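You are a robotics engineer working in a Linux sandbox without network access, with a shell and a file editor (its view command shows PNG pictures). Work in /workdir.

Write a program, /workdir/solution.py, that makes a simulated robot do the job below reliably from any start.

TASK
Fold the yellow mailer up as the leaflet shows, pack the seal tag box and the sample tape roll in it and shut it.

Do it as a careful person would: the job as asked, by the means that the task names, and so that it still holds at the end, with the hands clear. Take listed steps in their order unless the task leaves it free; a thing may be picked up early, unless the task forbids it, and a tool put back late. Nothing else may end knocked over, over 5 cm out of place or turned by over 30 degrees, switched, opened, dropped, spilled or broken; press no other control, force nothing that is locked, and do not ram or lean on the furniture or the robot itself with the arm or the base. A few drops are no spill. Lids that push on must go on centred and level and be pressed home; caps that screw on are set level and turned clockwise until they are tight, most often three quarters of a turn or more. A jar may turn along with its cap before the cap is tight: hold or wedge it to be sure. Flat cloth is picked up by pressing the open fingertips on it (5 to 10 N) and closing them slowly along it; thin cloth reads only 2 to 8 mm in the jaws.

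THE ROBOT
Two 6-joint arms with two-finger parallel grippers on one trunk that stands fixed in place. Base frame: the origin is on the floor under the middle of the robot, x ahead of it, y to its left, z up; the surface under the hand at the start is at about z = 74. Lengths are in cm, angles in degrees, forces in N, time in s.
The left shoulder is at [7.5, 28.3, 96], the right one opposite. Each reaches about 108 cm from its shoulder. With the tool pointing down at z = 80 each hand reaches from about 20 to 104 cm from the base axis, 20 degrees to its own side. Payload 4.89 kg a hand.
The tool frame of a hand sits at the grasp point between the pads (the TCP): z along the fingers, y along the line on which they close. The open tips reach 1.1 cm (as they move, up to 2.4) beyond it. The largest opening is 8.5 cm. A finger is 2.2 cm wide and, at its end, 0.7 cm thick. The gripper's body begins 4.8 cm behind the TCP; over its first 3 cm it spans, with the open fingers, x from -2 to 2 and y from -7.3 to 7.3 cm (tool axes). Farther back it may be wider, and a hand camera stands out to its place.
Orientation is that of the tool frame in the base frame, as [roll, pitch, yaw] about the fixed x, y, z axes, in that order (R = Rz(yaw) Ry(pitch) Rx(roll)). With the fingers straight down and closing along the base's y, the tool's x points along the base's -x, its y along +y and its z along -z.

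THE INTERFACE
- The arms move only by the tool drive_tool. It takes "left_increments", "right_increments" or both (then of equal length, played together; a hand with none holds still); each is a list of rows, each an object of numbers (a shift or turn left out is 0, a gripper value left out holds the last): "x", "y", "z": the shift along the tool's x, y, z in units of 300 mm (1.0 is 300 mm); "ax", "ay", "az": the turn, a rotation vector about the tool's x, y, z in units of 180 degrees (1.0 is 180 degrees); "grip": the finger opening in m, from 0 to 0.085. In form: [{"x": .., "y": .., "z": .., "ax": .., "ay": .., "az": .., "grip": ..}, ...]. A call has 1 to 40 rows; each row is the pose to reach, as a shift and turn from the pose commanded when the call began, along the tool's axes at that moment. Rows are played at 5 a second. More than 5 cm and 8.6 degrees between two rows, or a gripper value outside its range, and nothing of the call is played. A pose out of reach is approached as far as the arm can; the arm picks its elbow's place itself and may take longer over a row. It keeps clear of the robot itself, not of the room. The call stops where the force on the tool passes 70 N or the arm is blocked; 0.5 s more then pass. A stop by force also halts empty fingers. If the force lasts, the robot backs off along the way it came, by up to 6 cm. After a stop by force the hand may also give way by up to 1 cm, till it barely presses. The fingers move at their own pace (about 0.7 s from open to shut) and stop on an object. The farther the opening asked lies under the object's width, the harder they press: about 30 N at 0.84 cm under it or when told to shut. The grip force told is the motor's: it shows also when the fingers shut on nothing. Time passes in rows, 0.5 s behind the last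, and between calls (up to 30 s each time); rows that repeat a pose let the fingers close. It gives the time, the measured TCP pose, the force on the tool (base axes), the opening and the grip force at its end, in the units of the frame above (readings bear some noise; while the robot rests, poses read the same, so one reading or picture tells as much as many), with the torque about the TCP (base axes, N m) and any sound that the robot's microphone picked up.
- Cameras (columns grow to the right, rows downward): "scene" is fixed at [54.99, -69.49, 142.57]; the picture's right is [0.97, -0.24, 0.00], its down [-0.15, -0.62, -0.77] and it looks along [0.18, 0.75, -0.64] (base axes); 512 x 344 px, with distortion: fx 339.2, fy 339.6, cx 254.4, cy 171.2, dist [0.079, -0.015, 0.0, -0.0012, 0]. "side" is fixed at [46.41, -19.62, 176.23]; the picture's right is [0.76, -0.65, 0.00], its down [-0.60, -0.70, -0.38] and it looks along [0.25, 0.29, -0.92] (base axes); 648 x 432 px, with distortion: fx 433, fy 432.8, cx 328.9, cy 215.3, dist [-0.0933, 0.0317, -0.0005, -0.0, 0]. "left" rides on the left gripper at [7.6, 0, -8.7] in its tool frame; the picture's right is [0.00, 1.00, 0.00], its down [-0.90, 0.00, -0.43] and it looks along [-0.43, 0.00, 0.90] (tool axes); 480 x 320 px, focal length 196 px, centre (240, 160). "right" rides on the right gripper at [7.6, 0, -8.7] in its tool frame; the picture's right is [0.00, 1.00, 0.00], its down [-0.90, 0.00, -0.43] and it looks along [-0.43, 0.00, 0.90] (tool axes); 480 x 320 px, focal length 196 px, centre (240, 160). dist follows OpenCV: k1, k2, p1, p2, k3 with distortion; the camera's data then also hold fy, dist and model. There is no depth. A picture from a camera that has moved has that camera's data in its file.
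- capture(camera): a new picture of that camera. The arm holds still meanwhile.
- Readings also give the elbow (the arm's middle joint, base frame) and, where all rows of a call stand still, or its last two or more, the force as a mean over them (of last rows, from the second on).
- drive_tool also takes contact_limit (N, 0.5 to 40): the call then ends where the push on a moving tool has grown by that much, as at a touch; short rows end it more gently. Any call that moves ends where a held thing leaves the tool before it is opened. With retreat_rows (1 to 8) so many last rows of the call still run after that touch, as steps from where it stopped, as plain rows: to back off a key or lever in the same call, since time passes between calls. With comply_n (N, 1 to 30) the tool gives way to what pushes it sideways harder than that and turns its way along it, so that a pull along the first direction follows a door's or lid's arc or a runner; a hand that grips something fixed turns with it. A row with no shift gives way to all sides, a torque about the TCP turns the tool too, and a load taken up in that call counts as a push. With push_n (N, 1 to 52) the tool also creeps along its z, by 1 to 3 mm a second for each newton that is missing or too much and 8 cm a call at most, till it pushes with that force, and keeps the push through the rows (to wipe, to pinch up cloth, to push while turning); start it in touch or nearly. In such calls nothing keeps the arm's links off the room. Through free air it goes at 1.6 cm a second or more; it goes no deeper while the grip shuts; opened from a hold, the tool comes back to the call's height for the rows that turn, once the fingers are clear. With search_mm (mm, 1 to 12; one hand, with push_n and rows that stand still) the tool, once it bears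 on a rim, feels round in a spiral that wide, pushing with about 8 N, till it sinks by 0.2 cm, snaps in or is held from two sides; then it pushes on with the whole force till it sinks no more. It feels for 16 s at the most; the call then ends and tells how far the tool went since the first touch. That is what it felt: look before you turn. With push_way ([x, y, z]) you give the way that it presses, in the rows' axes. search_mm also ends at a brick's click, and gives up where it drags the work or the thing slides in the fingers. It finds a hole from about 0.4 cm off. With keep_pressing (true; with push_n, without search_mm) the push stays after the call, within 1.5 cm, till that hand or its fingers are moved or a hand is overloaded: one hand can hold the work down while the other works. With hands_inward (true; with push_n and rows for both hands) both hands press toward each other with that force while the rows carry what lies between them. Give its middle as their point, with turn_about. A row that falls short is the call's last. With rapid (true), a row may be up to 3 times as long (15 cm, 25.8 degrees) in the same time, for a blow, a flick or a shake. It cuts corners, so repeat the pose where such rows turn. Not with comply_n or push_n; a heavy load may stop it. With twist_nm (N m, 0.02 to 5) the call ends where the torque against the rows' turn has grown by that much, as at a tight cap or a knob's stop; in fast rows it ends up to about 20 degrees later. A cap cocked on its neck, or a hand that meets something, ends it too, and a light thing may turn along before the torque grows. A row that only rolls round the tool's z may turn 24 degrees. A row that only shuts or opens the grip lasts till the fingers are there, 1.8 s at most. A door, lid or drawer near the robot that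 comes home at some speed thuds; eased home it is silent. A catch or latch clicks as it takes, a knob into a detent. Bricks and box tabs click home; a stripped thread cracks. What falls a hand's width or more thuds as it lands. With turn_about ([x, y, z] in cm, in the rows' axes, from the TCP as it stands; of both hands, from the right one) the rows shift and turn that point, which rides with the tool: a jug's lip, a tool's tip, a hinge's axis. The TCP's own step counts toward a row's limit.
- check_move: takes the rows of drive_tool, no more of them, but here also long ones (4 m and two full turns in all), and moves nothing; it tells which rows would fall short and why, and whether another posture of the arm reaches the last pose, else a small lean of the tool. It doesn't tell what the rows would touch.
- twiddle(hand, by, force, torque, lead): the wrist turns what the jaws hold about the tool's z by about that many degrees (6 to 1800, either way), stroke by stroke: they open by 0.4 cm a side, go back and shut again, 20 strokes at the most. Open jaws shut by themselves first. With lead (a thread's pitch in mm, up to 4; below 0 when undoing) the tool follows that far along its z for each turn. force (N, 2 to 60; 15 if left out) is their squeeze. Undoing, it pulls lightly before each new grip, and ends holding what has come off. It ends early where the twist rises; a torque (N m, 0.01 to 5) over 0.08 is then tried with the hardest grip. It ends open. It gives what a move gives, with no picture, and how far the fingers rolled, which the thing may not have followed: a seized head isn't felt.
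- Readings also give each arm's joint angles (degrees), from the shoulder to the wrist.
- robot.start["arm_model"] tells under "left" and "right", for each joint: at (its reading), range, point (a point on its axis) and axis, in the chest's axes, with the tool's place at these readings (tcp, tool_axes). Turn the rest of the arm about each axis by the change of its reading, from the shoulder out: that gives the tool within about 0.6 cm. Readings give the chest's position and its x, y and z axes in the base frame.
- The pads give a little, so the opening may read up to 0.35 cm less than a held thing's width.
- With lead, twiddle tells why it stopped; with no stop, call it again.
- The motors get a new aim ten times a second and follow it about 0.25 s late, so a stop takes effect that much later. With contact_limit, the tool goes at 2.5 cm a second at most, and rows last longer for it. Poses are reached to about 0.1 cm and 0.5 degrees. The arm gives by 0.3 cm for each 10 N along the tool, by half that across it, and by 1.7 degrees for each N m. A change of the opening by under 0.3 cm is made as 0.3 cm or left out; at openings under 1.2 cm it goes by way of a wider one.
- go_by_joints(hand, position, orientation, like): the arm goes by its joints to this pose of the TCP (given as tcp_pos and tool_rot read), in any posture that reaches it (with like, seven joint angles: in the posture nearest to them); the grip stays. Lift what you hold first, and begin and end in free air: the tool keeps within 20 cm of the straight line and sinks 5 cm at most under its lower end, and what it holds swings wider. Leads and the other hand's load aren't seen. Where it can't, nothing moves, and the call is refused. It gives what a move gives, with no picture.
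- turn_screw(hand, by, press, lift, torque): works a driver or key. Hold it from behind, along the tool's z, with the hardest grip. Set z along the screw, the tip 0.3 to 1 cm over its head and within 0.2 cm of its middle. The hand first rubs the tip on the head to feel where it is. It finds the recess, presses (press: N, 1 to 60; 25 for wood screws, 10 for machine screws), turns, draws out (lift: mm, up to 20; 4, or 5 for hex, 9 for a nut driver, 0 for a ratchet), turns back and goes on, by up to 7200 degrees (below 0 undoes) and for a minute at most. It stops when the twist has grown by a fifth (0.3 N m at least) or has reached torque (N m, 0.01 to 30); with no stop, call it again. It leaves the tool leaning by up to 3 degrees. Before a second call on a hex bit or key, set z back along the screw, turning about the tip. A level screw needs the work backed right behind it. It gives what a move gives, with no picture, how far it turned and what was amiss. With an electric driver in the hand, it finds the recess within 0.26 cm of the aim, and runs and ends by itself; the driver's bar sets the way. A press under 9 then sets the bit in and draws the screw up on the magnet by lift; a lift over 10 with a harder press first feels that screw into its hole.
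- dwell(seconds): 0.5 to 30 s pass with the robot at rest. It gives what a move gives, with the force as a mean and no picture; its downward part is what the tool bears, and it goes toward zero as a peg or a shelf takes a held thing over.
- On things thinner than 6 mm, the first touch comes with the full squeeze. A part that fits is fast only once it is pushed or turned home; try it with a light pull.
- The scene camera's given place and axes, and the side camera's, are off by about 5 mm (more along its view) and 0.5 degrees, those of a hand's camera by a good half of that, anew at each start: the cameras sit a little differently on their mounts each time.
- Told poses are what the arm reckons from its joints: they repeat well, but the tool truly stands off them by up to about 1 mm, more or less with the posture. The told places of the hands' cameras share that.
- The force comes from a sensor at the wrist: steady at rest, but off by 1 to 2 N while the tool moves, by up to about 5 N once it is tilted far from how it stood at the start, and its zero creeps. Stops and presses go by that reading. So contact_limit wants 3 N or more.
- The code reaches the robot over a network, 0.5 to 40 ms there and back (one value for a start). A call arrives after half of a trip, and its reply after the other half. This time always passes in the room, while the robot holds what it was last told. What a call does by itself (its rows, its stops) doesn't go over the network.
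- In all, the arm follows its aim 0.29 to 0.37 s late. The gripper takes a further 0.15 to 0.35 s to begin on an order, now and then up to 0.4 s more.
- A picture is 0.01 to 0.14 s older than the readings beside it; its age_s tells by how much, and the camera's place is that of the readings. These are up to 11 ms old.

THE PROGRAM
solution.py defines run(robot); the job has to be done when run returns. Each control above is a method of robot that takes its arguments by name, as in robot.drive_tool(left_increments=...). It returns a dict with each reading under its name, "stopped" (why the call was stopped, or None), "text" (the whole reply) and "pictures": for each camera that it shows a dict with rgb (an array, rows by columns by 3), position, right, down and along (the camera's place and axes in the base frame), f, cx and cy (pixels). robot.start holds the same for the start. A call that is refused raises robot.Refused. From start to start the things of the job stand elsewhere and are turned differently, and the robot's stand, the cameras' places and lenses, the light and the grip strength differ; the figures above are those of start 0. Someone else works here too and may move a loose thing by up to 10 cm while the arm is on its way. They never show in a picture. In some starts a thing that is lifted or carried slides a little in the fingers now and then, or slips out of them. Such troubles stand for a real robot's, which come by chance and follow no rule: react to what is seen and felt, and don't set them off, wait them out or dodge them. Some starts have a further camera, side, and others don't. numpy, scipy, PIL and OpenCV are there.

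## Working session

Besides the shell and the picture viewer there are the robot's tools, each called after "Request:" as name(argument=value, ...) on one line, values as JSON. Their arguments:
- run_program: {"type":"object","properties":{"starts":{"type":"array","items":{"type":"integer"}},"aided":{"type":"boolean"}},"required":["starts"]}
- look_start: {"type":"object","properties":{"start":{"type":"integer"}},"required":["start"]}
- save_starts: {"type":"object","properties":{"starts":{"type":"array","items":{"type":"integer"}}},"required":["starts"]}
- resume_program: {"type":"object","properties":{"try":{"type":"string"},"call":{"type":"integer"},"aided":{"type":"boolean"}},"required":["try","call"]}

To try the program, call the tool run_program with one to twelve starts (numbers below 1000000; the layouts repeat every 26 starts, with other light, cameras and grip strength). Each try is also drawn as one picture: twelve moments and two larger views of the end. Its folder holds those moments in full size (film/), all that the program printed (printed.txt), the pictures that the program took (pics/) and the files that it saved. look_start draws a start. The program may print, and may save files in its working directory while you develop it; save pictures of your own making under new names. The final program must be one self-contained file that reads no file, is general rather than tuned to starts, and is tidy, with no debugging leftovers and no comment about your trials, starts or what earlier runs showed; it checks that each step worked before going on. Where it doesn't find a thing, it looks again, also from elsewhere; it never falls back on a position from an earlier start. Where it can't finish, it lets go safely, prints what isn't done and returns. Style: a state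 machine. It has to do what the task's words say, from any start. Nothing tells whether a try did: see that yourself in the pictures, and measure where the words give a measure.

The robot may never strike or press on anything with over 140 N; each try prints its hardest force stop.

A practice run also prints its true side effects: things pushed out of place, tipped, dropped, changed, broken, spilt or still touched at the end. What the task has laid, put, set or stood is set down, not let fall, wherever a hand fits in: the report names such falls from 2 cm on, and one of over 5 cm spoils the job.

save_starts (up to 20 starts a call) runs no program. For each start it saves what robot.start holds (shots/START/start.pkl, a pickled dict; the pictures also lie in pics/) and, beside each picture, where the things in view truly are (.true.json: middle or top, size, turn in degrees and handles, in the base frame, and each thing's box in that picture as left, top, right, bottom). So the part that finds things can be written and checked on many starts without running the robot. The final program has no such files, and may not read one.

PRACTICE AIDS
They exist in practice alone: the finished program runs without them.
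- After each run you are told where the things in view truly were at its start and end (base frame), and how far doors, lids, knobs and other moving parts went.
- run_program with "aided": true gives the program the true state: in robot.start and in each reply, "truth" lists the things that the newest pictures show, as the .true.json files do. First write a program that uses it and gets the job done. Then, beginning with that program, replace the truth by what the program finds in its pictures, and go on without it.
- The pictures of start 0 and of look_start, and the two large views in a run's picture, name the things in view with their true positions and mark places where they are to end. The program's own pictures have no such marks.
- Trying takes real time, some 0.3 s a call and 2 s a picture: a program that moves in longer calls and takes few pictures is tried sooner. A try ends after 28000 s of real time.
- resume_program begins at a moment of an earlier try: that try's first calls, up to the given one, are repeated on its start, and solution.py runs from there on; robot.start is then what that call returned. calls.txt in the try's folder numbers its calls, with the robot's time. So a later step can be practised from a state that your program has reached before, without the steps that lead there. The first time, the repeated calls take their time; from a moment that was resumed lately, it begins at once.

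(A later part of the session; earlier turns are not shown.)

Request:
run_program(starts=[0,3,5,6,7,8,9,14], aided=true)

```text
start 0: the program ran to its end; ended at 752 s after 357 calls; force stops 0; side effects: none; picture: runs/042_start0/film.png
truly, at the start (base frame, cm): yellow mailer middle [67.0, 7.3, 74.1], turned -107.0 degrees; seal tag box middle [75.3, 41.8, 74.8], turned -149.0 degrees; yellow mailer inside top [67.4, 7.2, 74.3], turned -107.0 degrees; sample tape roll middle [71.8, -32.8, 74.9], turned -80.0 degrees; yellow mailer right inner wall middle [61.6, -11.0, 74.1], turned to -0.0 degrees (shut 90.0, open 0.0); yellow mailer right wall top middle [62.5, -7.8, 74.1], turned to -0.0 degrees (shut 90.0, open 0.0); yellow mailer right front ear middle [56.1, -1.2, 74.1], turned to -0.0 degrees (shut 90.0, open 0.0); yellow mailer right outer wall middle [63.5, -4.6, 74.1], turned to -0.0 degrees (shut 90.0, open 0.0); yellow mailer left front ear middle [62.5, 20.4, 74.1], turned to -0.0 degrees (shut 90.0, open 0.0); yellow mailer right back ear middle [71.6, -5.7, 74.1], turned to 0.0 degrees (shut 90.0, open 0.0); yellow mailer left inner wall middle [72.5, 25.6, 74.1], turned to -0.0 degrees (shut 90.0, open 0.0); yellow mailer left wall top middle [71.5, 22.5, 74.1], turned to -0.0 degrees (shut 90.0, open 0.0); yellow mailer left outer wall middle [70.6, 19.2, 74.1], turned to -0.0 degrees (shut 90.0, open 0.0); yellow mailer front wall middle [59.2, 9.7, 74.1], turned to 0.0 degrees (shut 90.0, open 0.0); yellow mailer right lid wing middle [79.7, -7.3, 74.1], turned to 0.0 degrees (shut 90.0, open 0.0); yellow mailer back wall middle [74.9, 5.0, 74.1], turned to -0.0 degrees (shut 90.0, open 0.0)
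truly, at the end (base frame, cm): yellow mailer middle [75.9, 5.8, 74.1], turned -41.0 degrees; seal tag box middle [74.1, 6.3, 75.1], turned -130.0 degrees; sample tape roll middle [79.4, 1.1, 75.2], turned -28.0 degrees; yellow mailer left lid wing middle [69.7, 11.1, 81.6], turned to 89.7 degrees (shut 90.0, open 0.0); yellow mailer tuck flap middle [72.6, 2.0, 85.1], turned to 68.2 degrees (shut 90.0, open 0.0); yellow mailer right lid wing middle [82.0, 0.2, 81.6], turned to 88.7 degrees (shut 90.0, open 0.0); yellow mailer lid middle [76.7, 6.7, 83.3], turned to 51.4 degrees (shut 90.0, open 0.0); yellow mailer left wall top middle [69.2, 11.8, 80.3], turned to 88.7 degrees (shut 90.0, open 0.0); yellow mailer right wall top middle [82.7, -0.1, 80.3], turned to 86.9 degrees (shut 90.0, open 0.0); yellow mailer left inner wall middle [69.5, 11.5, 77.3], turned to 90.6 degrees (shut 90.0, open 0.0); yellow mailer left outer wall middle [68.9, 12.0, 77.2], turned to 89.5 degrees (shut 90.0, open 0.0); yellow mailer right outer wall middle [83.0, -0.4, 77.2], turned to 89.6 degrees (shut 90.0, open 0.0); yellow mailer back wall middle [79.3, 9.7, 77.2], turned to 90.3 degrees (shut 90.0, open 0.0); yellow mailer front wall middle [72.6, 2.0, 77.2], turned to 90.6 degrees (shut 90.0, open 0.0); mailer leaflet middle [110.8, 6.3, 87.3], turned -87.0 degrees
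truly, parts that move: yellow mailer right inner wall turns from 90 (shut) to 0 (open) degrees: -0 at the start, -0 to 110.4 on the way, 92.4 at the end; yellow mailer right wall top turns from 90 (shut) to 0 (open) degrees: -0 at the start, -0 to 98 on the way, 86.9 at the end; yellow mailer right front ear turns from 90 (shut) to 0 (open) degrees: -0 at the start, -0 to 153.9 on the way, 89.5 at the end; yellow mailer right outer wall turns from 90 (shut) to 0 (open) degrees: -0 at the start, -0 to 90.4 on the way, 89.6 at the end; yellow mailer left front ear turns from 90 (shut) to 0 (open) degrees: -0 at the start, -0 to 153.7 on the way, 89.5 at the end; yellow mailer right back ear turns from 90 (shut) to 0 (open) degrees: 0 at the start, -69.6 to 150.5 on the way, 89.4 at the end; yellow mailer left inner wall turns from 90 (shut) to 0 (open) degrees: -0 at the start, -0 to 109.3 on the way, 90.6 at the end; yellow mailer left wall top turns from 90 (shut) to 0 (open) degrees: -0 at the start, -0.2 to 98.2 on the way, 88.7 at the end

start 3: the program ran to its end; ended at 697 s after 325 calls; force stops 0; side effects: none; picture: runs/042_start3/film.png
truly, at the start (base frame, cm): yellow mailer middle [73.3, -8.9, 74.1], turned -78.0 degrees; seal tag box middle [73.0, 28.2, 74.8], turned -47.0 degrees; yellow mailer inside top [73.7, -8.9, 74.3], turned -78.0 degrees; sample tape roll middle [68.5, -37.7, 74.9], turned -151.0 degrees; yellow mailer right inner wall middle [77.1, -27.6, 74.1], turned to -0.0 degrees (shut 90.0, open 0.0); yellow mailer left inner wall middle [69.4, 9.8, 74.1], turned to -0.0 degrees (shut 90.0, open 0.0); yellow mailer right wall top middle [76.4, -24.4, 74.1], turned to -0.0 degrees (shut 90.0, open 0.0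); yellow mailer left wall top middle [70.1, 6.5, 74.1], turned to -0.0 degrees (shut 90.0, open 0.0); yellow mailer left front ear middle [63.1, 0.5, 74.1], turned to -0.0 degrees (shut 90.0, open 0.0); yellow mailer right front ear middle [67.6, -21.6, 74.1], turned to -0.0 degrees (shut 90.0, open 0.0); yellow mailer right outer wall middle [75.8, -21.1, 74.1], turned to -0.0 degrees (shut 90.0, open 0.0); yellow mailer left outer wall middle [70.8, 3.2, 74.1], turned to -0.0 degrees (shut 90.0, open 0.0); yellow mailer right back ear middle [83.4, -18.3, 74.1], turned to 0.0 degrees (shut 90.0, open 0.0); yellow mailer left back ear middle [78.9, 3.7, 74.1], turned to 0.0 degrees (shut 90.0, open 0.0); yellow mailer front wall middle [65.3, -10.6, 74.1], turned to 0.0 degrees (shut 90.0, open 0.0); yellow mailer right lid wing middle [91.3, -15.9, 74.1], turned to 0.0 degrees (shut 90.0, open 0.0)
truly, at the end (base frame, cm): yellow mailer right wall top middle [67.1, -9.1, 80.3], turned to 87.2 degrees (shut 90.0, open 0.0); yellow mailer left wall top middle [67.1, 8.9, 80.3], turned to 83.7 degrees (shut 90.0, open 0.0); yellow mailer right outer wall middle [67.1, -9.5, 77.2], turned to 89.5 degrees (shut 90.0, open 0.0); yellow mailer left outer wall middle [67.1, 9.3, 77.2], turned to 89.6 degrees (shut 90.0, open 0.0); yellow mailer right lid wing middle [67.1, -8.3, 77.9], turned to 89.0 degrees (shut 90.0, open 0.0); yellow mailer right inner wall middle [67.1, -8.7, 77.3], turned to 92.1 degrees (shut 90.0, open 0.0); yellow mailer left inner wall middle [67.1, 8.5, 77.4], turned to 95.6 degrees (shut 90.0, open 0.0); yellow mailer lid middle [67.1, -0.1, 80.1], turned to 90.1 degrees (shut 90.0, open 0.0); yellow mailer back wall middle [72.2, -0.1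, 77.2], turned to 91.2 degrees (shut 90.0, open 0.0); yellow mailer tuck flap middle [62.2, -0.1, 77.3], turned to 89.5 degrees (shut 90.0, open 0.0); yellow mailer front wall middle [61.9, -0.1, 77.2], turned to 89.1 degrees (shut 90.0, open 0.0)
truly, parts that move: yellow mailer right inner wall turns from 90 (shut) to 0 (open) degrees: -0 at the start, -0 to 110.8 on the way, 92.1 at the end; yellow mailer left inner wall turns from 90 (shut) to 0 (open) degrees: -0 at the start, -0 to 109.9 on the way, 95.6 at the end; yellow mailer right wall top turns from 90 (shut) to 0 (open) degrees: -0 at the start, -0 to 98 on the way, 87.2 at the end; yellow mailer left wall top turns from 90 (shut) to 0 (open) degrees: -0 at the start, -0.2 to 98.1 on the way, 83.7 at the end; yellow mailer left front ear turns from 90 (shut) to 0 (open) degrees: -0 at the start, -0 to 152.5 on the way, 89.4 at the end; yellow mailer right front ear turns from 90 (shut) to 0 (open) degrees: -0 at the start, -0 to 157.5 on the way, 89.4 at the end; yellow mailer right outer wall turns from 90 (shut) to 0 (open) degrees: -0 at the start, -0 to 90.4 on the way, 89.5 at the end; yellow mailer left outer wall turns from 90 (shut) to 0 (open) degrees: -0 at the start, -0 to 90.4 on the way, 89.6 at the end

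start 5: the program ran to its end; ended at 667 s after 316 calls; force stops 0; side effects: none; picture: runs/042_start5/film.png
truly, at the start (base frame, cm): yellow mailer middle [77.2, -4.5, 74.1], turned -75.0 degrees; seal tag box middle [77.6, 25.3, 74.8], turned 12.0 degrees; yellow mailer inside top [77.6, -4.4, 74.3], turned -75.0 degrees; sample tape roll middle [71.8, -25.3, 74.9], turned 113.0 degrees; yellow mailer left inner wall middle [72.1, 13.9, 74.1], turned to -0.0 degrees (shut 90.0, open 0.0); yellow mailer right front ear middle [72.4, -17.5, 74.1], turned to -0.0 degrees (shut 90.0, open 0.0); yellow mailer left wall top middle [73.0, 10.7, 74.1], turned to -0.0 degrees (shut 90.0, open 0.0); yellow mailer left outer wall middle [73.9, 7.4, 74.1], turned to -0.0 degrees (shut 90.0, open 0.0); yellow mailer front wall middle [69.3, -6.7, 74.1], turned to 0.0 degrees (shut 90.0, open 0.0); yellow mailer left front ear middle [66.4, 4.2, 74.1], turned to -0.0 degrees (shut 90.0, open 0.0); yellow mailer right inner wall middle [82.2, -23.0, 74.1], turned to -0.0 degrees (shut 90.0, open 0.0); yellow mailer right wall top middle [81.3, -19.8, 74.1], turned to -0.0 degrees (shut 90.0, open 0.0); yellow mailer left back ear middle [82.0, 8.4, 74.1], turned to 0.0 degrees (shut 90.0, open 0.0); yellow mailer right outer wall middle [80.5, -16.5, 74.1], turned to -0.0 degrees (shut 90.0, open 0.0); yellow mailer left lid wing middle [90.1, 9.8, 74.1], turned to 0.0 degrees (shut 90.0, open 0.0)
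truly, at the end (base frame, cm): yellow mailer right wall top middle [67.0, -9.0, 80.3], turned to 83.2 degrees (shut 90.0, open 0.0); yellow mailer left wall top middle [66.6, 9.0, 80.3], turned to 82.7 degrees (shut 90.0, open 0.0); yellow mailer right outer wall middle [67.0, -9.4, 77.2], turned to 89.6 degrees (shut 90.0, open 0.0); yellow mailer left outer wall middle [66.6, 9.3, 77.2], turned to 89.6 degrees (shut 90.0, open 0.0); yellow mailer right lid wing middle [67.1, -8.2, 77.8], turned to 90.3 degrees (shut 90.0, open 0.0); yellow mailer right inner wall middle [67.0, -8.6, 77.4], turned to 96.0 degrees (shut 90.0, open 0.0); yellow mailer left inner wall middle [66.6, 8.6, 77.4], turned to 96.6 degrees (shut 90.0, open 0.0); yellow mailer lid middle [66.8, 0.0, 80.0], turned to 91.4 degrees (shut 90.0, open 0.0); yellow mailer back wall middle [71.9, 0.1, 77.2], turned to 91.3 degrees (shut 90.0, open 0.0); yellow mailer tuck flap middle [61.9, -0.1, 77.1], turned to 88.2 degrees (shut 90.0, open 0.0); yellow mailer front wall middle [61.6, -0.1, 77.2], turned to 89.2 degrees (shut 90.0, open 0.0)
truly, parts that move: yellow mailer left inner wall turns from 90 (shut) to 0 (open) degrees: -0 at the start, -0 to 109.8 on the way, 96.6 at the end; yellow mailer right front ear turns from 90 (shut) to 0 (open) degrees: -0 at the start, -0 to 151.1 on the way, 89.4 at the end; yellow mailer left wall top turns from 90 (shut) to 0 (open) degrees: -0 at the start, -0.2 to 98.1 on the way, 82.7 at the end; yellow mailer left outer wall turns from 90 (shut) to 0 (open) degrees: -0 at the start, -0 to 90.4 on the way, 89.6 at the end; yellow mailer front wall turns from 90 (shut) to 0 (open) degrees: 0 at the start, 0 to 101.4 on the way, 89.2 at the end; yellow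 mailer left front ear turns from 90 (shut) to 0 (open) degrees: -0 at the start, -0 to 156.7 on the way, 89.4 at the end; yellow mailer right inner wall turns from 90 (shut) to 0 (open) degrees: -0 at the start, -0 to 109 on the way, 96 at the end; yellow mailer right wall top turns from 90 (shut) to 0 (open) degrees: -0 at the start, -0 to 98.2 on the way, 83.2 at the end

start 6: the program ran to its end; ended at 754 s after 372 calls; force stops 0; side effects: none; picture: runs/042_start6/film.png
truly, at the start (base frame, cm): yellow mailer middle [74.1, 2.0, 74.1], turned -45.0 degrees; seal tag box middle [69.9, 32.3, 74.8], turned -127.0 degrees; yellow mailer inside top [74.4, 2.3, 74.3], turned -45.0 degrees; sample tape roll middle [70.5, -27.2, 74.9], turned 21.0 degrees; yellow mailer left inner wall middle [60.5, 15.4, 74.1], turned to -0.0 degrees (shut 90.0, open 0.0); yellow mailer left wall top middle [62.8, 13.1, 74.1], turned to -0.0 degrees (shut 90.0, open 0.0); yellow mailer left outer wall middle [65.2, 10.7, 74.1], turned to -0.0 degrees (shut 90.0, open 0.0); yellow mailer left back ear middle [71.7, 15.6, 74.1], turned to 0.0 degrees (shut 90.0, open 0.0); yellow mailer left lid wing middle [78.0, 20.9, 74.1], turned to 0.0 degrees (shut 90.0, open 0.0); yellow mailer front wall middle [68.4, -3.8, 74.1], turned to 0.0 degrees (shut 90.0, open 0.0); yellow mailer left front ear middle [60.4, 4.1, 74.1], turned to -0.0 degrees (shut 90.0, open 0.0); yellow mailer right front ear middle [76.5, -11.6, 74.1], turned to -0.0 degrees (shut 90.0, open 0.0); yellow mailer back wall middle [79.9, 7.8, 74.1], turned to -0.0 degrees (shut 90.0, open 0.0); yellow mailer lid middle [85.5, 13.6, 74.1], turned to -0.0 degrees (shut 90.0, open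 0.0)
truly, at the end (base frame, cm): yellow mailer middle [80.9, 6.3, 74.1], turned -41.0 degrees; sample tape roll middle [84.4, 1.7, 75.2], turned 64.0 degrees; yellow mailer left lid wing middle [74.6, 11.6, 81.5], turned to 88.1 degrees (shut 90.0, open 0.0); yellow mailer tuck flap middle [77.6, 2.4, 85.0], turned to 67.3 degrees (shut 90.0, open 0.0); yellow mailer left wall top middle [74.1, 12.2, 80.3], turned to 87.3 degrees (shut 90.0, open 0.0); yellow mailer lid middle [81.7, 7.2, 83.3], turned to 51.9 degrees (shut 90.0, open 0.0); yellow mailer left outer wall middle [73.9, 12.4, 77.2], turned to 89.6 degrees (shut 90.0, open 0.0); yellow mailer front wall middle [77.6, 2.4, 77.2], turned to 90.7 degrees (shut 90.0, open 0.0); yellow mailer right lid wing middle [87.0, 0.7, 81.5], turned to 88.1 degrees (shut 90.0, open 0.0); yellow mailer right wall top middle [87.7, 0.4, 80.2], turned to 90.5 degrees (shut 90.0, open 0.0); yellow mailer right outer wall middle [88.0, 0.2, 77.2], turned to 89.5 degrees (shut 90.0, open 0.0)
truly, parts that move: yellow mailer left inner wall turns from 90 (shut) to 0 (open) degrees: -0 at the start, -0 to 110 on the way, 92 at the end; yellow mailer left wall top turns from 90 (shut) to 0 (open) degrees: -0 at the start, -0.2 to 98.1 on the way, 87.3 at the end; yellow mailer left outer wall turns from 90 (shut) to 0 (open) degrees: -0 at the start, -0 to 90.4 on the way, 89.6 at the end; yellow mailer left back ear turns from 90 (shut) to 0 (open) degrees: 0 at the start, -69.6 to 148.9 on the way, 89.4 at the end; yellow mailer left lid wing turns from 90 (shut) to 0 (open) degrees: 0 at the start, 0 to 158.5 on the way, 88.1 at the end; yellow mailer front wall turns from 90 (shut) to 0 (open) degrees: 0 at the start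, 0 to 100.4 on the way, 90.7 at the end; yellow mailer left front ear turns from 90 (shut) to 0 (open) degrees: -0 at the start, -0 to 151.8 on the way, 89.5 at the end; yellow mailer right front ear turns from 90 (shut) to 0 (open) degrees: -0 at the start, -0 to 155.1 on the way, 89.5 at the end

start 7: the program ran to its end; ended at 649 s after 302 calls; force stops 0; side effects: none; picture: runs/042_start7/film.png
truly, at the start (base frame, cm): yellow mailer middle [76.7, -15.1, 74.1], turned 22.0 degrees; seal tag box middle [71.9, 43.0, 74.8], turned 92.0 degrees; yellow mailer inside top [76.6, -14.7, 74.3], turned 22.0 degrees; sample tape roll middle [64.9, -37.1, 74.9], turned -153.0 degrees; yellow mailer left inner wall middle [59.1, -22.4, 74.1], turned to -0.0 degrees (shut 90.0, open 0.0); yellow mailer left wall top middle [62.1, -21.1, 74.1], turned to -0.0 degrees (shut 90.0, open 0.0); yellow mailer left outer wall middle [65.2, -19.8, 74.1], turned to -0.0 degrees (shut 90.0, open 0.0); yellow mailer left front ear middle [69.4, -26.8, 74.1], turned to -0.0 degrees (shut 90.0, open 0.0); yellow mailer left back ear middle [63.3, -11.9, 74.1], turned to 0.0 degrees (shut 90.0, open 0.0); yellow mailer front wall middle [79.8, -22.7, 74.1], turned to 0.0 degrees (shut 90.0, open 0.0); yellow mailer left lid wing middle [60.9, -4.0, 74.1], turned to 0.0 degrees (shut 90.0, open 0.0); yellow mailer tuck flap middle [67.6, 7.0, 74.1], turned to -0.0 degrees (shut 90.0, open 0.0); yellow mailer back wall middle [73.6, -7.5, 74.1], turned to -0.0 degrees (shut 90.0, open 0.0); yellow mailer lid middle [70.5, -0.1, 74.1], turned to -0.0 degrees (shut 90.0, open 0.0); yellow mailer right front ear middle [90.2, -18.3, 74.1], turned to -0.0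 degrees (shut 90.0, open 0.0); yellow mailer right outer wall middle [88.2, -10.4, 74.1], turned to -0.0 degrees (shut 90.0, open 0.0)
truly, at the end (base frame, cm): yellow mailer left wall top middle [66.5, 9.1, 80.3], turned to 85.7 degrees (shut 90.0, open 0.0); yellow mailer right wall top middle [66.7, -9.0, 80.3], turned to 86.2 degrees (shut 90.0, open 0.0); yellow mailer left outer wall middle [66.5, 9.4, 77.2], turned to 89.6 degrees (shut 90.0, open 0.0); yellow mailer right outer wall middle [66.7, -9.3, 77.2], turned to 89.6 degrees (shut 90.0, open 0.0); yellow mailer left lid wing middle [66.7, 8.3, 77.8], turned to 89.0 degrees (shut 90.0, open 0.0); yellow mailer left inner wall middle [66.6, 8.7, 77.3], turned to 93.6 degrees (shut 90.0, open 0.0); yellow mailer right inner wall middle [66.7, -8.6, 77.3], turned to 93.1 degrees (shut 90.0, open 0.0); yellow mailer lid middle [66.6, 0.0, 80.1], turned to 90.9 degrees (shut 90.0, open 0.0); yellow mailer back wall middle [71.7, 0.1, 77.2], turned to 91.2 degrees (shut 90.0, open 0.0); yellow mailer front wall middle [61.4, 0.0, 77.2], turned to 89.2 degrees (shut 90.0, open 0.0)
truly, parts that move: yellow mailer left inner wall turns from 90 (shut) to 0 (open) degrees: -0 at the start, -0 to 109.8 on the way, 93.6 at the end; yellow mailer left wall top turns from 90 (shut) to 0 (open) degrees: -0 at the start, -0.2 to 98.1 on the way, 85.7 at the end; yellow mailer left outer wall turns from 90 (shut) to 0 (open) degrees: -0 at the start, -0 to 90.4 on the way, 89.6 at the end; yellow mailer left front ear turns from 90 (shut) to 0 (open) degrees: -0 at the start, -0 to 157.1 on the way, 89.4 at the end; yellow mailer left back ear turns from 90 (shut) to 0 (open) degrees: 0 at the start, -70.6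 to 145.4 on the way, 89.5 at the end; yellow mailer front wall turns from 90 (shut) to 0 (open) degrees: 0 at the start, 0 to 100.1 on the way, 89.2 at the end; yellow mailer left lid wing turns from 90 (shut) to 0 (open) degrees: 0 at the start, -0.1 to 162 on the way, 89 at the end; yellow mailer tuck flap turns from 90 (shut) to 0 (open) degrees: -0 at the start, -0 to 112.7 on the way, 88.7 at the end

start 8: the program ran to its end; ended at 679 s after 324 calls; force stops 0; side effects: none; picture: runs/042_start8/film.png
truly, at the start (base frame, cm): yellow mailer middle [77.6, -4.9, 74.1], turned 15.0 degrees; seal tag box middle [71.7, 31.8, 74.8], turned -39.0 degrees; yellow mailer inside top [77.5, -4.5, 74.3], turned 15.0 degrees; sample tape roll middle [85.1, -30.2, 74.9], turned 134.0 degrees; yellow mailer left lid wing middle [63.5, 8.3, 74.1], turned to 0.0 degrees (shut 90.0, open 0.0); yellow mailer tuck flap middle [71.6, 18.3, 74.1], turned to -0.0 degrees (shut 90.0, open 0.0); yellow mailer lid middle [73.6, 10.9, 74.1], turned to -0.0 degrees (shut 90.0, open 0.0); yellow mailer left back ear middle [64.7, 0.1, 74.1], turned to 0.0 degrees (shut 90.0, open 0.0); yellow mailer back wall middle [75.6, 3.1, 74.1], turned to -0.0 degrees (shut 90.0, open 0.0); yellow mailer left front ear middle [68.8, -15.5, 74.1], turned to -0.0 degrees (shut 90.0, open 0.0); yellow mailer right lid wing middle [83.7, 13.5, 74.1], turned to 0.0 degrees (shut 90.0, open 0.0); yellow mailer left inner wall middle [59.2, -9.6, 74.1], turned to -0.0 degrees (shut 90.0, open 0.0); yellow mailer left outer wall middle [65.6, -8.0, 74.1], turned to -0.0 degrees (shut 90.0, open 0.0); yellow mailer left wall top middle [62.4, -8.8, 74.1], turned to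 -0.0 degrees (shut 90.0, open 0.0); yellow mailer right back ear middle [86.5, 5.8, 74.1], turned to 0.0 degrees (shut 90.0, open 0.0); yellow mailer front wall middle [79.7, -12.8, 74.1], turned to 0.0 degrees (shut 90.0, open 0.0)
truly, at the end (base frame, cm): yellow mailer left wall top middle [66.3, 9.0, 80.3], turned to 87.3 degrees (shut 90.0, open 0.0); yellow mailer right wall top middle [66.3, -9.0, 80.3], turned to 87.3 degrees (shut 90.0, open 0.0); yellow mailer left outer wall middle [66.3, 9.4, 77.2], turned to 89.5 degrees (shut 90.0, open 0.0); yellow mailer right outer wall middle [66.3, -9.4, 77.2], turned to 89.5 degrees (shut 90.0, open 0.0); yellow mailer left lid wing middle [66.3, 8.2, 78.0], turned to 89.1 degrees (shut 90.0, open 0.0); yellow mailer right lid wing middle [66.4, -8.2, 78.0], turned to 88.9 degrees (shut 90.0, open 0.0); yellow mailer left inner wall middle [66.3, 8.6, 77.3], turned to 92.0 degrees (shut 90.0, open 0.0); yellow mailer right inner wall middle [66.3, -8.6, 77.3], turned to 92.0 degrees (shut 90.0, open 0.0); yellow mailer lid middle [66.3, 0.0, 80.2], turned to 89.1 degrees (shut 90.0, open 0.0); yellow mailer back wall middle [71.4, 0.0, 77.2], turned to 91.1 degrees (shut 90.0, open 0.0); yellow mailer tuck flap middle [61.4, 0.0, 77.5], turned to 90.5 degrees (shut 90.0, open 0.0); yellow mailer front wall middle [61.1, 0.0, 77.2], turned to 89.2 degrees (shut 90.0, open 0.0)
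truly, parts that move: yellow mailer left lid wing turns from 90 (shut) to 0 (open) degrees: 0 at the start, 0 to 162.8 on the way, 89.1 at the end; yellow mailer tuck flap turns from 90 (shut) to 0 (open) degrees: -0 at the start, -0 to 110.9 on the way, 90.5 at the end; yellow mailer lid turns from 90 (shut) to 0 (open) degrees: -0 at the start, -8.9 to 89.1 on the way, 89.1 at the end; yellow mailer left back ear turns from 90 (shut) to 0 (open) degrees: 0 at the start, -69.4 to 148.7 on the way, 89.5 at the end; yellow mailer back wall turns from 90 (shut) to 0 (open) degrees: -0 at the start, -0 to 159.8 on the way, 91.1 at the end; yellow mailer left front ear turns from 90 (shut) to 0 (open) degrees: -0 at the start, -0 to 153.8 on the way, 89.4 at the end; yellow mailer right lid wing turns from 90 (shut) to 0 (open) degrees: 0 at the start, 0 to 161.5 on the way, 88.9 at the end; yellow mailer left inner wall turns from 90 (shut) to 0 (open) degrees: -0 at the start, -0 to 109.8 on the way, 92 at the end

start 9: the program ran to its end; ended at 658 s after 314 calls; force stops 0; side effects: none; picture: runs/042_start9/film.png
truly, at the start (base frame, cm): yellow mailer middle [74.7, 5.9, 74.1], turned -73.0 degrees; seal tag box middle [66.5, 47.0, 74.8], turned -109.0 degrees; yellow mailer inside top [75.0, 6.1, 74.3], turned -73.0 degrees; sample tape roll middle [59.7, -0.8, 74.9], turned -19.0 degrees; yellow mailer left inner wall middle [69.0, 24.2, 74.1], turned to -0.0 degrees (shut 90.0, open 0.0); yellow mailer right front ear middle [70.3, -7.2, 74.1], turned to -0.0 degrees (shut 90.0, open 0.0); yellow mailer left front ear middle [63.6, 14.3, 74.1], turned to -0.0 degrees (shut 90.0, open 0.0); yellow mailer left wall top middle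 [70.0, 21.0, 74.1], turned to -0.0 degrees (shut 90.0, open 0.0); yellow mailer left outer wall middle [71.0, 17.8, 74.1], turned to -0.0 degrees (shut 90.0, open 0.0); yellow mailer front wall middle [66.9, 3.5, 74.1], turned to 0.0 degrees (shut 90.0, open 0.0); yellow mailer right outer wall middle [78.4, -5.9, 74.1], turned to -0.0 degrees (shut 90.0, open 0.0); yellow mailer right wall top middle [79.4, -9.1, 74.1], turned to -0.0 degrees (shut 90.0, open 0.0); yellow mailer right inner wall middle [80.3, -12.3, 74.1], turned to -0.0 degrees (shut 90.0, open 0.0); yellow mailer left back ear middle [79.0, 19.1, 74.1], turned to 0.0 degrees (shut 90.0, open 0.0); yellow mailer right back ear middle [85.7, -2.4, 74.1], turned to 0.0 degrees (shut 90.0, open 0.0); yellow mailer left lid wing middle [87.1, 20.7, 74.1], turned to 0.0 degrees (shut 90.0, open 0.0)
truly, at the end (base frame, cm): yellow mailer right wall top middle [61.9, -8.8, 80.3], turned to 87.6 degrees (shut 90.0, open 0.0); yellow mailer left wall top middle [61.6, 9.2, 80.3], turned to 86.4 degrees (shut 90.0, open 0.0); yellow mailer right outer wall middle [61.9, -9.1, 77.2], turned to 89.5 degrees (shut 90.0, open 0.0); yellow mailer left outer wall middle [61.6, 9.6, 77.2], turned to 89.6 degrees (shut 90.0, open 0.0); yellow mailer right inner wall middle [61.9, -8.4, 77.3], turned to 91.7 degrees (shut 90.0, open 0.0); yellow mailer left inner wall middle [61.6, 8.8, 77.3], turned to 92.9 degrees (shut 90.0, open 0.0); yellow mailer lid middle [61.8, 0.2, 80.0], turned to 91.4 degrees (shut 90.0, open 0.0); yellow mailer back wall middle [66.8, 0.3, 77.2], turned to 91.3 degrees (shut 90.0, open 0.0); yellow mailer front wall middle [56.6, 0.1, 77.2], turned to 89.2 degrees (shut 90.0, open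 0.0)
truly, parts that move: yellow mailer left inner wall turns from 90 (shut) to 0 (open) degrees: -0 at the start, -0 to 110.1 on the way, 92.9 at the end; yellow mailer right front ear turns from 90 (shut) to 0 (open) degrees: -0 at the start, -0 to 154.7 on the way, 89.4 at the end; yellow mailer left front ear turns from 90 (shut) to 0 (open) degrees: -0 at the start, -0 to 154.4 on the way, 89.4 at the end; yellow mailer left wall top turns from 90 (shut) to 0 (open) degrees: -0 at the start, -0.2 to 98.1 on the way, 86.4 at the end; yellow mailer left outer wall turns from 90 (shut) to 0 (open) degrees: -0 at the start, -0 to 90.4 on the way, 89.6 at the end; yellow mailer front wall turns from 90 (shut) to 0 (open) degrees: 0 at the start, 0 to 100.3 on the way, 89.2 at the end; yellow mailer right outer wall turns from 90 (shut) to 0 (open) degrees: -0 at the start, -0 to 90.4 on the way, 89.5 at the end; yellow mailer right wall top turns from 90 (shut) to 0 (open) degrees: -0 at the start, -0 to 97.9 on the way, 87.6 at the end

start 14: the program ran to its end; ended at 704 s after 331 calls; force stops 0; side effects: none; picture: runs/042_start14/film.png
truly, at the start (base frame, cm): yellow mailer middle [78.9, -8.1, 74.1], turned 42.0 degrees; seal tag box middle [72.6, 24.1, 74.8], turned -99.0 degrees; yellow mailer inside top [78.6, -7.8, 74.3], turned 42.0 degrees; sample tape roll middle [72.0, -37.2, 74.9], turned -179.0 degrees; yellow mailer tuck flap middle [62.9, 9.8, 74.1], turned to -0.0 degrees (shut 90.0, open 0.0); yellow mailer left inner wall middle [64.6, -20.8, 74.1], turned to -0.0 degrees (shut 90.0, open 0.0); yellow mailer left wall top middle [67.1, -18.6, 74.1], turned to -0.0 degrees (shut 90.0, open 0.0); yellow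 mailer lid middle [68.0, 4.0, 74.1], turned to -0.0 degrees (shut 90.0, open 0.0); yellow mailer left outer wall middle [69.6, -16.3, 74.1], turned to -0.0 degrees (shut 90.0, open 0.0); yellow mailer left lid wing middle [60.3, -2.9, 74.1], turned to 0.0 degrees (shut 90.0, open 0.0); yellow mailer left front ear middle [75.8, -21.6, 74.1], turned to -0.0 degrees (shut 90.0, open 0.0); yellow mailer right lid wing middle [75.8, 11.0, 74.1], turned to 0.0 degrees (shut 90.0, open 0.0); yellow mailer left back ear middle [65.1, -9.6, 74.1], turned to 0.0 degrees (shut 90.0, open 0.0); yellow mailer back wall middle [73.4, -2.0, 74.1], turned to -0.0 degrees (shut 90.0, open 0.0); yellow mailer front wall middle [84.3, -14.2, 74.1], turned to 0.0 degrees (shut 90.0, open 0.0); yellow mailer right back ear middle [81.9, 5.4, 74.1], turned to 0.0 degrees (shut 90.0, open 0.0)
truly, at the end (base frame, cm): yellow mailer left wall top middle [71.4, 9.1, 80.3], turned to 83.7 degrees (shut 90.0, open 0.0); yellow mailer right wall top middle [71.7, -8.9, 80.3], turned to 87.7 degrees (shut 90.0, open 0.0); yellow mailer left outer wall middle [71.4, 9.4, 77.2], turned to 89.6 degrees (shut 90.0, open 0.0); yellow mailer right outer wall middle [71.7, -9.3, 77.2], turned to 89.5 degrees (shut 90.0, open 0.0); yellow mailer left inner wall middle [71.4, 8.7, 77.4], turned to 95.6 degrees (shut 90.0, open 0.0); yellow mailer right inner wall middle [71.7, -8.5, 77.3], turned to 91.6 degrees (shut 90.0, open 0.0); yellow mailer lid middle [71.6, 0.1, 80.0], turned to 91.4 degrees (shut 90.0, open 0.0); yellow mailer back wall middle [76.7, 0.2, 77.2], turned to 91.3 degrees (shut 90.0, open 0.0); yellow mailer tuck flap middle [66.7, 0.0, 77.1], turned to 88.2 degrees (shut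 90.0, open 0.0); yellow mailer front wall middle [66.4, 0.0, 77.2], turned to 89.2 degrees (shut 90.0, open 0.0); mailer leaflet middle [118.3, 10.8, 87.3], turned -75.0 degrees
truly, parts that move: yellow mailer tuck flap turns from 90 (shut) to 0 (open) degrees: -0 at the start, -0.1 to 114.8 on the way, 88.2 at the end; yellow mailer left inner wall turns from 90 (shut) to 0 (open) degrees: -0 at the start, -0 to 109.9 on the way, 95.6 at the end; yellow mailer left wall top turns from 90 (shut) to 0 (open) degrees: -0 at the start, -0.2 to 98.2 on the way, 83.7 at the end; yellow mailer lid turns from 90 (shut) to 0 (open) degrees: -0 at the start, -8.8 to 91.4 on the way, 91.4 at the end; yellow mailer left outer wall turns from 90 (shut) to 0 (open) degrees: -0 at the start, -0 to 90.4 on the way, 89.6 at the end; yellow mailer left lid wing turns from 90 (shut) to 0 (open) degrees: 0 at the start, 0 to 163.9 on the way, 89.9 at the end; yellow mailer left front ear turns from 90 (shut) to 0 (open) degrees: -0 at the start, -0 to 152.4 on the way, 89.4 at the end; yellow mailer right lid wing turns from 90 (shut) to 0 (open) degrees: 0 at the start, 0 to 160.1 on the way, 89 at the end
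```

```bash
cd /workdir; ./lgs '042_*'; ./lg 042_start0 170 | tail -42
```

```text
042_start0 turn turn calibrate crease [resync left 0.9] walls [resync left 1.6] overfold [STOP row 5 (left hand): the held thing left the tool] ears-1 ears1 roll_end1 roll_end-1 pack make_room pack wing1 wing-1 tuck lid [STOP row 5 (right hand): the held thing left the tool] lid square <square: the right hand missed its hold> recover square <square: the right hand missed its hold> recover square <square: the right hand missed its hold> recover square <Not done: shutting the mailer, as the step "square" did not work.>

042_start14 park turn turn turn turn calibrate crease [resync left 0.9] walls [resync left 1.7] overfold [STOP row 5 (left hand): the held thing left the tool] ears-1 ears1 roll_end1 roll_end-1 pack make_room pack wing1 wing-1 tuck lid <The mailer is folded, packed and shut.>

042_start3 park turn calibrate crease [resync left 0.9] walls [resync left 1.6] overfold [STOP row 5 (left hand): the held thing left the tool] ears-1 <ears: the left hand met something> recover ears-1 ears1 roll_end1 roll_end-1 pack make_room pack wing1 wing-1 tuck lid <The mailer is folded, packed and shut.>

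042_start5 park turn turn calibrate crease [resync left 0.9] walls [resync left 1.7] overfold [STOP row 5 (left hand): the held thing left the tool] ears-1 ears1 roll_end1 roll_end-1 pack make_room pack wing1 wing-1 tuck lid <The mailer is folded, packed and shut.>

042_start6 park turn turn calibrate crease [resync left 0.9] walls [resync left 1.7] overfold [STOP row 5 (left hand): the held thing left the tool] ears-1 ears1 roll_end1 roll_end-1 pack make_room pack wing1 wing-1 tuck lid lid square <square: the right hand missed its hold> recover square <square: the right hand missed its hold> recover square <square: the right hand missed its hold> recover [right hand row 4 (row 4: joint 3 at its end (1 is at the shoulder); short by 1.7 cm and 2.0 degrees)] [resync right 1.8] square <Not done: shutting the mailer, as the step "square" did not work.>

042_start7 turn turn turn calibrate crease [resync left 0.9] walls [resync left 1.7] overfold [STOP row 5 (left hand): the held thing left the tool] ears-1 ears1 roll_end1 roll_end-1 pack make_room pack wing1 wing-1 tuck lid <The mailer is folded, packed and shut.>

042_start8 park turn turn turn calibrate crease [resync left 0.9] walls [resync left 1.7] overfold [STOP row 5 (left hand): the held thing left the tool] ears-1 ears1 roll_end1 roll_end-1 pack make_room pack wing1 wing-1 tuck lid <The mailer is folded, packed and shut.>

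042_start9 park turn turn turn calibrate crease [resync left 0.9] walls [resync left 1.6] overfold [STOP row 5 (left hand): the held thing left the tool] ears-1 ears1 roll_end1 roll_end-1 pack make_room pack wing1 wing-1 tuck lid <The mailer is folded, packed and shut.>

 wing over d[ 0.04 -0.04] 0.9 lid=-4 rlw=162 L[-1 2 -0] R [ 2 0 -2]
*24 seen 0.96 lid=-1 tuck=-1 rw=88 (61.6 -0.2 -89.8) d[-0.04 -0.11] 0.4 lbe=89 lid=-2 liw=90 low=90 lwt=90 rbe=89 riw=92 rlw=89 row=90 rwt=87 
== wing -1 t=531 c=247
 pinched 0.96 L[ 1 -0 0] R [ 1 0 -0]
 wing over d[-0.11 -0.01] -0.4 t1 llw=164 rlw=89 L[-1 -1 -2] R [ 1 2 -1]
*25 seen 0.96 lid=-1 tuck=-2 lw=88 (61.6 -0.1 -89.7) d[-0.03 -0.11] 0.4 lbe=89 lid=-2 liw=90 llw=90 low=90 lwt=90 rbe=89 riw=92 rlw=89 row=90 rwt=87 
== tuck t=560 c=261
 pinched 0.96 L[-0 -0 0] R [ 1 0 -0]
 pinched 0.28 L[-0 0 -1] R [-0 2 0]
 tuck over d[0.04 0.02] 1.0 bw=86 lid=-9 llw=90 tf=105 L[ 0 4 -0] R [ 1 -1 -3]
*26 seen 0.96 lid=-1 tuck=52 (61.6 -0.2 -89.5) d[-0.06 -0.14] 0.2 lbe=89 lid=-1 liw=91 llw=90 low=90 lwt=89 rbe=89 riw=92 rlw=89 row=90 rwt=87 tf=54 
== lid t=594 c=277
 lid 42 d[-0.07 -0.26] 0.2 bw=91 lid=32 tf=115 L[ 1 -0 0] R [-0 2 5]
 lid 70 d[-0.06 0 ] -0.1 lid=59 tf=112 L[ 0 -1 -0] R [-0 2 9]
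 STOP row 5 (right hand): the held thing left the tool; the commanded pose is now the measured 
 down d[-0.06 -0.1 ] 0.1 lid=84 tf=59 L[ 0 -1 0] R [-2 6 14]
 STOP row 1 (right hand): the force on the tool changed by as much as was asked; the commanded 
 pressed d[-0.02 0.23] 0.1 lid=86 tf=48 L[ 1 -0 0] R [ 0 -1 2]
*27 seen 0.96 lid=53 tuck=49 (61.9 -0.2 -89.3) d[-0.05 0.01] -0.4 lbe=90 lfe=90 liw=91 llw=90 low=90 lwt=89 rbe=90 rfe=90 riw=92 rlw=89 row=90 rwt=87 
== lid t=634 c=296
 lid 42 d[-0.01 1.01] -0.7 lid=61 tf=63 L[ 0 -0 0] R [-0 -0 1]
 lid 70 d[-0.03 2.21] -0.1 lid=82 tf=65 L[ 0 -0 -0] R [-0 -1 4]
 down d[-0.07 1.58] -0.1 lid=86 tf=54 L[ 0 -0 -0] R [ 0 5 15]
 pressed d[0 2.62] -0.5 tf=57 L[ 0 -0 -0] R [ 1 -2 7]
*28 seen 0.91 lid=33 tuck=87 (64.5 -0.2 -89.8) d[ 0.01 -0.01] 0.1 lbe=90 lfe=90 liw=91 llw=90 low=90 lwt=89 rbe=90 rfe=90 riw=92 rlw=89 row=90 rwt=87 
== square t=674 c=314
 pinched 0.00 L[ 1 -0 0] R [ 1 1 -1]
square: the right hand missed its hold
== recover t=689 c=318
*31 seen 0.96 lid=53 tuck=65 (68.9 0.8 -72.9) d[-0.04 -0.1 ] -0.1 fw=91 lfe=90 lid=52 liw=91 llw=90 low=90 lwt=89 rfe=90 riw=92 rlw=89 rwt=87 tf=68 
== square t=705 c=333
 pinched 0.00 L[ 0 -0 -0] R [ 1 1 -1]
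square: the right hand missed its hold
== recover t=719 c=337
*32 seen 0.96 lid=52 tuck=67 (72.8 2.7 -57.4) d[-0.15 0.05] 0.4 lbe=89 lid=51 liw=91 llw=90 low=90 lwt=89 rfe=90 riw=92 rlw=89 row=90 rwt=87 tf=68 
== square t=729 c=344
 pinched 0.00 L[ 0 -1 0] R [ 1 -0 -0]
square: the right hand missed its hold
== recover t=739 c=348
*33 seen 0.95 lid=52 tuck=67 (76.0 5.7 -41.6) d[-0.16 0.04] 0.3 lbe=89 lid=51 liw=91 llw=90 low=90 lwt=89 rfe=90 riw=92 rlw=89 row=90 rwt=87 tf=68 
== square t=748 c=355
Not done: shutting the mailer, as the step "square" did not work.
```

```bash
cd /workdir; for s in 3 5 6 7 8 9 14; do echo "-- $s"; ./lg 042_start$s 120 | grep -A12 -e '== lid' | grep -e 'lid 42' -e 'lid 70' -e ' down' -e pressed -e 'seen' | cut -c1-100; done; ./lg 042_start3 150 | grep -B3 -A14 'ears -1' | head -32
```

```text
-- 3
 lid 42 d[-0.02 0.01] 0.1 bw=91 lid=34 tf=109 L[-1 -0 0] R [ 1 -1 8]
 lid 70 d[-0.01 0.6 ] 0.2 lid=65 tf=105 L[-1 -0 -0] R [1 1 4]
 down d[-0.01 0.5 ] 0.2 lid=89 tf=91 L[-0 -0 -0] R [-1 2 6]
 pressed d[-0.01 0.5 ] 0.2 L[-0 -0 0] R [-0 -0 2]
*29 seen 0.96 lid=86 tuck=89 (67.1 0.1 -90.3) d[0.2 0.01] 0.3 lbe=90 lfe=89 lid=90 liw=96 llw=89 low
-- 5
 lid 42 d[-0.01 -0.06] 0.1 bw=91 lid=33 tf=114 L[-0 -0 0] R [ 0 -1 6]
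 lid 70 d[0 0.28] -0.1 lid=62 L[ 0 -0 -0] R [0 1 8]
 down d[-0.01 0.15] -0.1 lid=91 tf=88 L[-0 -0 0] R [-2 1 7]
 pressed d[-0.01 0.15] -0.1 L[-0 -0 0] R [-0 -1 0]
*30 seen 0.97 lid=86 tuck=90 (66.9 0.0 -88.8) d[ 0.01 -0.06] 0.0 lbe=90 lfe=89 liw=97 llw=90 low=90 
-- 6
 lid 42 d[ 0.05 -0.05] 0.3 bw=91 lid=35 tf=111 L[ 0 0 -0] R [0 1 5]
 lid 70 d[0.09 0.43] -0.1 lid=57 tf=107 L[ 0 0 -0] R [-0 3 13]
 down d[0.05 0.13] 0.4 lid=84 tf=59 L[ 0 0 -0] R [-0 4 11]
 pressed d[0.09 0.93] -0.1 lid=86 tf=46 L[ 0 0 -0] R [-0 1 2]
*29 seen 0.96 lid=54 tuck=48 (67.7 0.2 -90.1) d[0.16 0.01] 0.1 lbe=90 lfe=90 liw=92 llw=88 low=90 lw
 lid 42 d[0.14 0.97] 0.4 lid=61 tf=64 L[0 0 0] R [-1 0 1]
 lid 70 d[0.12 2.08] -0.4 lid=79 L[-0 0 -0] R [ 0 -0 4]
 down d[0.09 1.38] -0.4 lid=85 tf=56 L[-0 0 0] R [-1 4 12]
 pressed d[0.06 1.28] 0.1 tf=46 L[0 0 0] R [-0 0 3]
*30 seen 0.97 lid=56 tuck=48 (69.0 0.3 -90.3) d[0.2 0.02] 0.3 lbe=90 lfe=90 liw=92 llw=88 low=90 lwt
*32 seen 0.97 lid=52 tuck=63 (73.6 0.9 -73.0) d[0.02 0.02] -0.5 lbe=90 lfe=90 lid=52 liw=92 llw=88 l
-- 7
 lid 42 d[-0.08 -0.04] 0.2 bw=91 lid=34 tf=113 L[-1 -0 1] R [ 1 -1 4]
 lid 70 d[-0.12 0.43] -0.1 lid=61 L[-1 -0 0] R [1 2 6]
 down d[-0.11 -0.06] -0.2 lid=88 tf=92 L[-1 0 1] R [1 2 6]
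 pressed d[-0.11 -0.06] -0.2 lid=91 tf=89 L[-0 0 1] R [ 1 -1 1]
*28 seen 0.96 lid=86 tuck=89 (66.6 0.2 -89.7) d[ 0.15 -0.04] 0.3 lbe=90 lfe=89 liw=94 llw=89 low=90 
-- 8
 lid 42 d[-0.02 -0.01] -0.2 bw=91 lid=34 tf=111 L[-0 -0 -1] R [-0 -1 6]
 lid 70 d[-0.02 0.45] 0.0 lid=60 L[-1 -0 -0] R [1 1 8]
 down d[-0.05 -0.25] -0.7 lid=85 tf=94 L[-0 -0 -0] R [1 1 6]
 pressed d[-0.05 -0.25] -0.7 lid=89 tf=90 L[-0 -0 -0] R [ 0 -1 3]
*30 seen 0.96 lid=86 tuck=90 (66.3 -0.1 -89.7) d[-0.1 -0.01] -0.3 lbe=90 lfe=89 liw=92 llw=89 low=90
-- 9
 lid 42 d[ 0.02 -0.05] 0.0 bw=91 lid=36 tf=113 L[-1 -1 -0] R [-0 -1 5]
 lid 70 d[0.03 0.28] 0.1 lid=63 tf=111 L[-1 -1 -0] R [-0 -0 6]
 down d[0.02 0.18] 0.2 lid=91 tf=88 L[-1 -1 -0] R [0 2 7]
 pressed d[0.02 0.18] 0.2 L[-1 -1 0] R [-1 -0 1]
*30 seen 0.98 lid=87 tuck=90 (61.7 0.2 -89.4) d[-0 0.07] 0.3 lbe=90 lfe=89 liw=93 llw=89 low=90 lwt=
-- 14
 lid 42 d[-0.06 -0.23] -0.1 bw=91 lid=34 tf=115 L[ 0 1 -0] R [-0 1 5]
 lid 70 d[-0.04 0.22] -0.2 lid=64 tf=109 L[ 0 1 -0] R [-0 0 6]
 down d[-0.05 -0.18] -0.2 lid=91 tf=88 L[ 0 1 -0] R [1 2 8]
 pressed d[-0.05 -0.18] -0.2 L[-0 1 -1] R [-0 -0 0]
*31 seen 0.97 lid=87 tuck=90 (71.6 0.1 -88.9) d[-0.01 -0.02] -0.2 lbe=90 lfe=89 liw=96 llw=90 low=90
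 back over d[ 0.02 -0.04] -0.1 bw=160 fw=49 lbe=-71 lid=2 rbe=-71 L[-1 -3 29] R [ 0 -3 11]
 STOP row 5 (left hand): the held thing left the tool; the commanded pose is now the measured o
*11 seen 0.97 back=95 front=47 (65.4 -0.4 -87.1) d[0.05 0 ] -0.0 bw=95 lbe=-37 lid=1 rbe=-37 
== ears -1 t=188 c=86
 pinched 0.28 L[-0 0 0] R [-1 2 3]
 front upright d[-0.03 0.09] 0.2 bw=92 fw=91 rbe=-37 L[-0 0 0] R [ 1 -1 4]
 STOP row 17 (left hand): the force on the tool changed by as much as was asked; the commanded 
ears: the left hand met something
== recover t=213 c=93
*12 seen 0.97 back=89 front=48 lbe=-38 lfe=0 (66.5 -2.7 -83.6) d[-0.01 0.03] 0.1 bw=89 lbe=52 rbe=-32 
== ears -1 t=229 c=101
 pinched 0.28 L[-1 -0 0] R [-1 2 5]
 front upright d[-0.03 -0.09] 0.3 bw=89 rbe=-32 L[ 0 -1 0] R [ 1 -1 6]
 ear over d[ 0 -0.07] -0.0 bw=78 lbe=153 L[-4 -1 2] R [ 1 -0 6]
 ear over d[-0.02 -0.11] 0.3 lbe=84 lfe=152 L[-4 0 1] R [ 1 -1 6]
*13 seen 0.98 back=78 front=89 lbe=86 lfe=86 (66.4 -2.4 -83.2) d[ 0.33 -0.05] -0.0 bw=79 fw=91 lbe=84 lfe=83 rbe=-32 
*14 seen 0.98 back=79 front=48 (66.4 -2.4 -83.3) d[0.04 0.02] 0.1 bw=80 lbe=84 lfe=83 rbe=-32 
== ears 1 t=291 c=125
 pinched 0.28 L[-1 0 1] R [ 0 0 -0]
 front upright d[0.02 0.02] 0.1 bw=80 lfe=83 L[ 1 -0 5] R [ 0 0 -0]
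 ear over d[0.02 0.07] 0.3 rbe=151 L[-1 -0 5] R [ 1 -1 4]
 ear over d[ 0.03 -0.02] -0.2 rbe=83 rfe=158 L[-3 -1 8] R [1 0 3]
*15 seen 0.97 back=79 front=89 rbe=70 rfe=86 (66.3 -2.2 -83.6) d[0.2 0.03] 0.1 bw=80 fw=91 lbe=84 lfe=83 rbe=83 rfe=86 
*16 seen 0.97 back=80 front=48 (66.3 -2.2 -83.8) d[0.06 0.01] 0.3 bw=81 lbe=84 lfe=83 rbe=83 rfe=86 
== roll_end 1 t=355 c=149
```

```bash
cd /workdir; for s in 0 3 5 6 7 8 9 14; do echo "-- $s" $(./lg 042_start$s 170 | grep -A6 -m1 'back over' | grep -o -e 'bw=[0-9]*' -e 'lbe=[-0-9]*' | tr '\n' ' ') '|' $(./lg 042_start$s 170 | grep -m1 'ear over' | cut -d']' -f2-) '|' $(./lg 042_start$s 170 | grep -e 'back pushed' -e 'back free' -e ' lift ' | grep -o 'bw=[0-9]*' | tr '\n' ' ') '|' $(./lg 042_start$s 170 | grep -e ' pinch ' -e '^ down [-0-9]' -e click | cut -c1-16| tr '\n' ' '); done; sed -n '88,94p' runs/042_start3/calls.txt | cut -c1-250; grep -n 'STOP' runs/042_start3/log.txt | head
```

```text
-- 0 bw=160 lbe=-70 bw=95 lbe=-36 bw=91 bw=80 lbe=151 | -0.6 bw=80 lbe=151 L[-1 -0 -1] R [1 1 1] | bw=93 bw=88 | pinch 1.0 16.7 # heard: click down 1.21 d[-0. pinch 1.0 18.6 # heard: click down 1.18 d[ 0
-- 3 bw=160 lbe=-71 bw=95 lbe=-37 bw=92 | -0.0 bw=78 lbe=153 L[-4 -1 2] R [ 1 -0 6] | bw=93 bw=89 | pinch 0.9 23.6 down 1.53 d[-0. pinch 0.9 38.0 down 1.85 d[-0. pinch 0.9 23.7 # heard: click down 1.10 d[-0. pinch 0.9 22.5 # heard: click down 1.54 d[ 0.
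-- 5 bw=160 lbe=-70 bw=95 lbe=-36 bw=91 bw=81 lbe=149 | -0.2 t1 bw=81 lbe=149 L[-1 1 2] R [-0 -0 2] | bw=93 bw=89 | pinch 1.0 31.1 # heard: click down 1.42 d[ 0. pinch 1.0 32.4 # heard: click down 1.46 d[-0.
-- 6 bw=160 lbe=-70 bw=94 lbe=-36 bw=91 bw=80 lbe=149 | -0.6 t1 bw=80 lbe=149 L[ 3 -2 2] R [0 0 1] | bw=93 bw=87 | pinch 1.1 7.5 d # heard: click down 1.08 d[ 0. pinch 1.0 16.6 # heard: click down 1.25 d[ 0
-- 7 bw=160 lbe=-71 bw=95 lbe=-37 bw=91 bw=80 lbe=145 | -0.4 t1 bw=80 lbe=145 L[-3 -1 2] R [3 0 1] | bw=93 bw=90 | pinch 0.9 22.6 # heard: click down 1.34 d[-0. pinch 0.9 19.6 # heard: click down 1.27 d[-0.
-- 8 bw=160 lbe=-69 bw=95 lbe=-36 bw=91 bw=80 lbe=149 | -0.6 t1 bw=80 lbe=149 L[-2 -1 2] R [ 1 -1 2] | bw=93 bw=88 | pinch 1.0 20.1 down 1.44 d[-0. pinch 1.0 29.8 down 1.70 d[-0. pinch 1.0 19.5 # heard: click down 1.16 d[-0. pinch 1.0 19.7 # heard: click down 1.27 d[-0.
-- 9 bw=160 lbe=-70 bw=95 lbe=-37 bw=91 bw=80 lbe=149 | -0.3 bw=80 lbe=149 L[-4 -6 -1] R [ 1 -1 2] | bw=93 bw=88 | pinch 1.0 24.5 # heard: click down 1.24 d[-0 pinch 1.0 23.4 # heard: click down 1.29 d[ 0
-- 14 bw=160 lbe=-69 bw=94 lbe=-36 bw=91 bw=80 lbe=150 | -0.3 bw=80 lbe=150 L[ 0 -1 1] R [0 1 2] | bw=93 bw=88 | pinch 1.0 25.0 down 1.52 d[-0. pinch 1.0 30.8 down 1.52 d[-0. pinch 1.0 23.5 # heard: click down 1.24 d[-0. pinch 1.0 23.3 # heard: click down 1.34 d[ 0.
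88 196.8 s drive_tool
89 199.3 s drive_tool
90 203.8 s drive_tool
91 203.8 s capture
92 207.6 s drive_tool
93 213.7 s drive_tool
94 215.2 s drive_tool
5:   STOP stopped in row 3 (left hand): the force on the tool changed by as much as was asked; the commanded p
26:   STOP stopped in row 5 (left hand): the held thing left the tool; the commanded pose is now the measured o
31:   STOP stopped in row 17 (left hand): the force on the tool changed by as much as was asked; the commanded 
```

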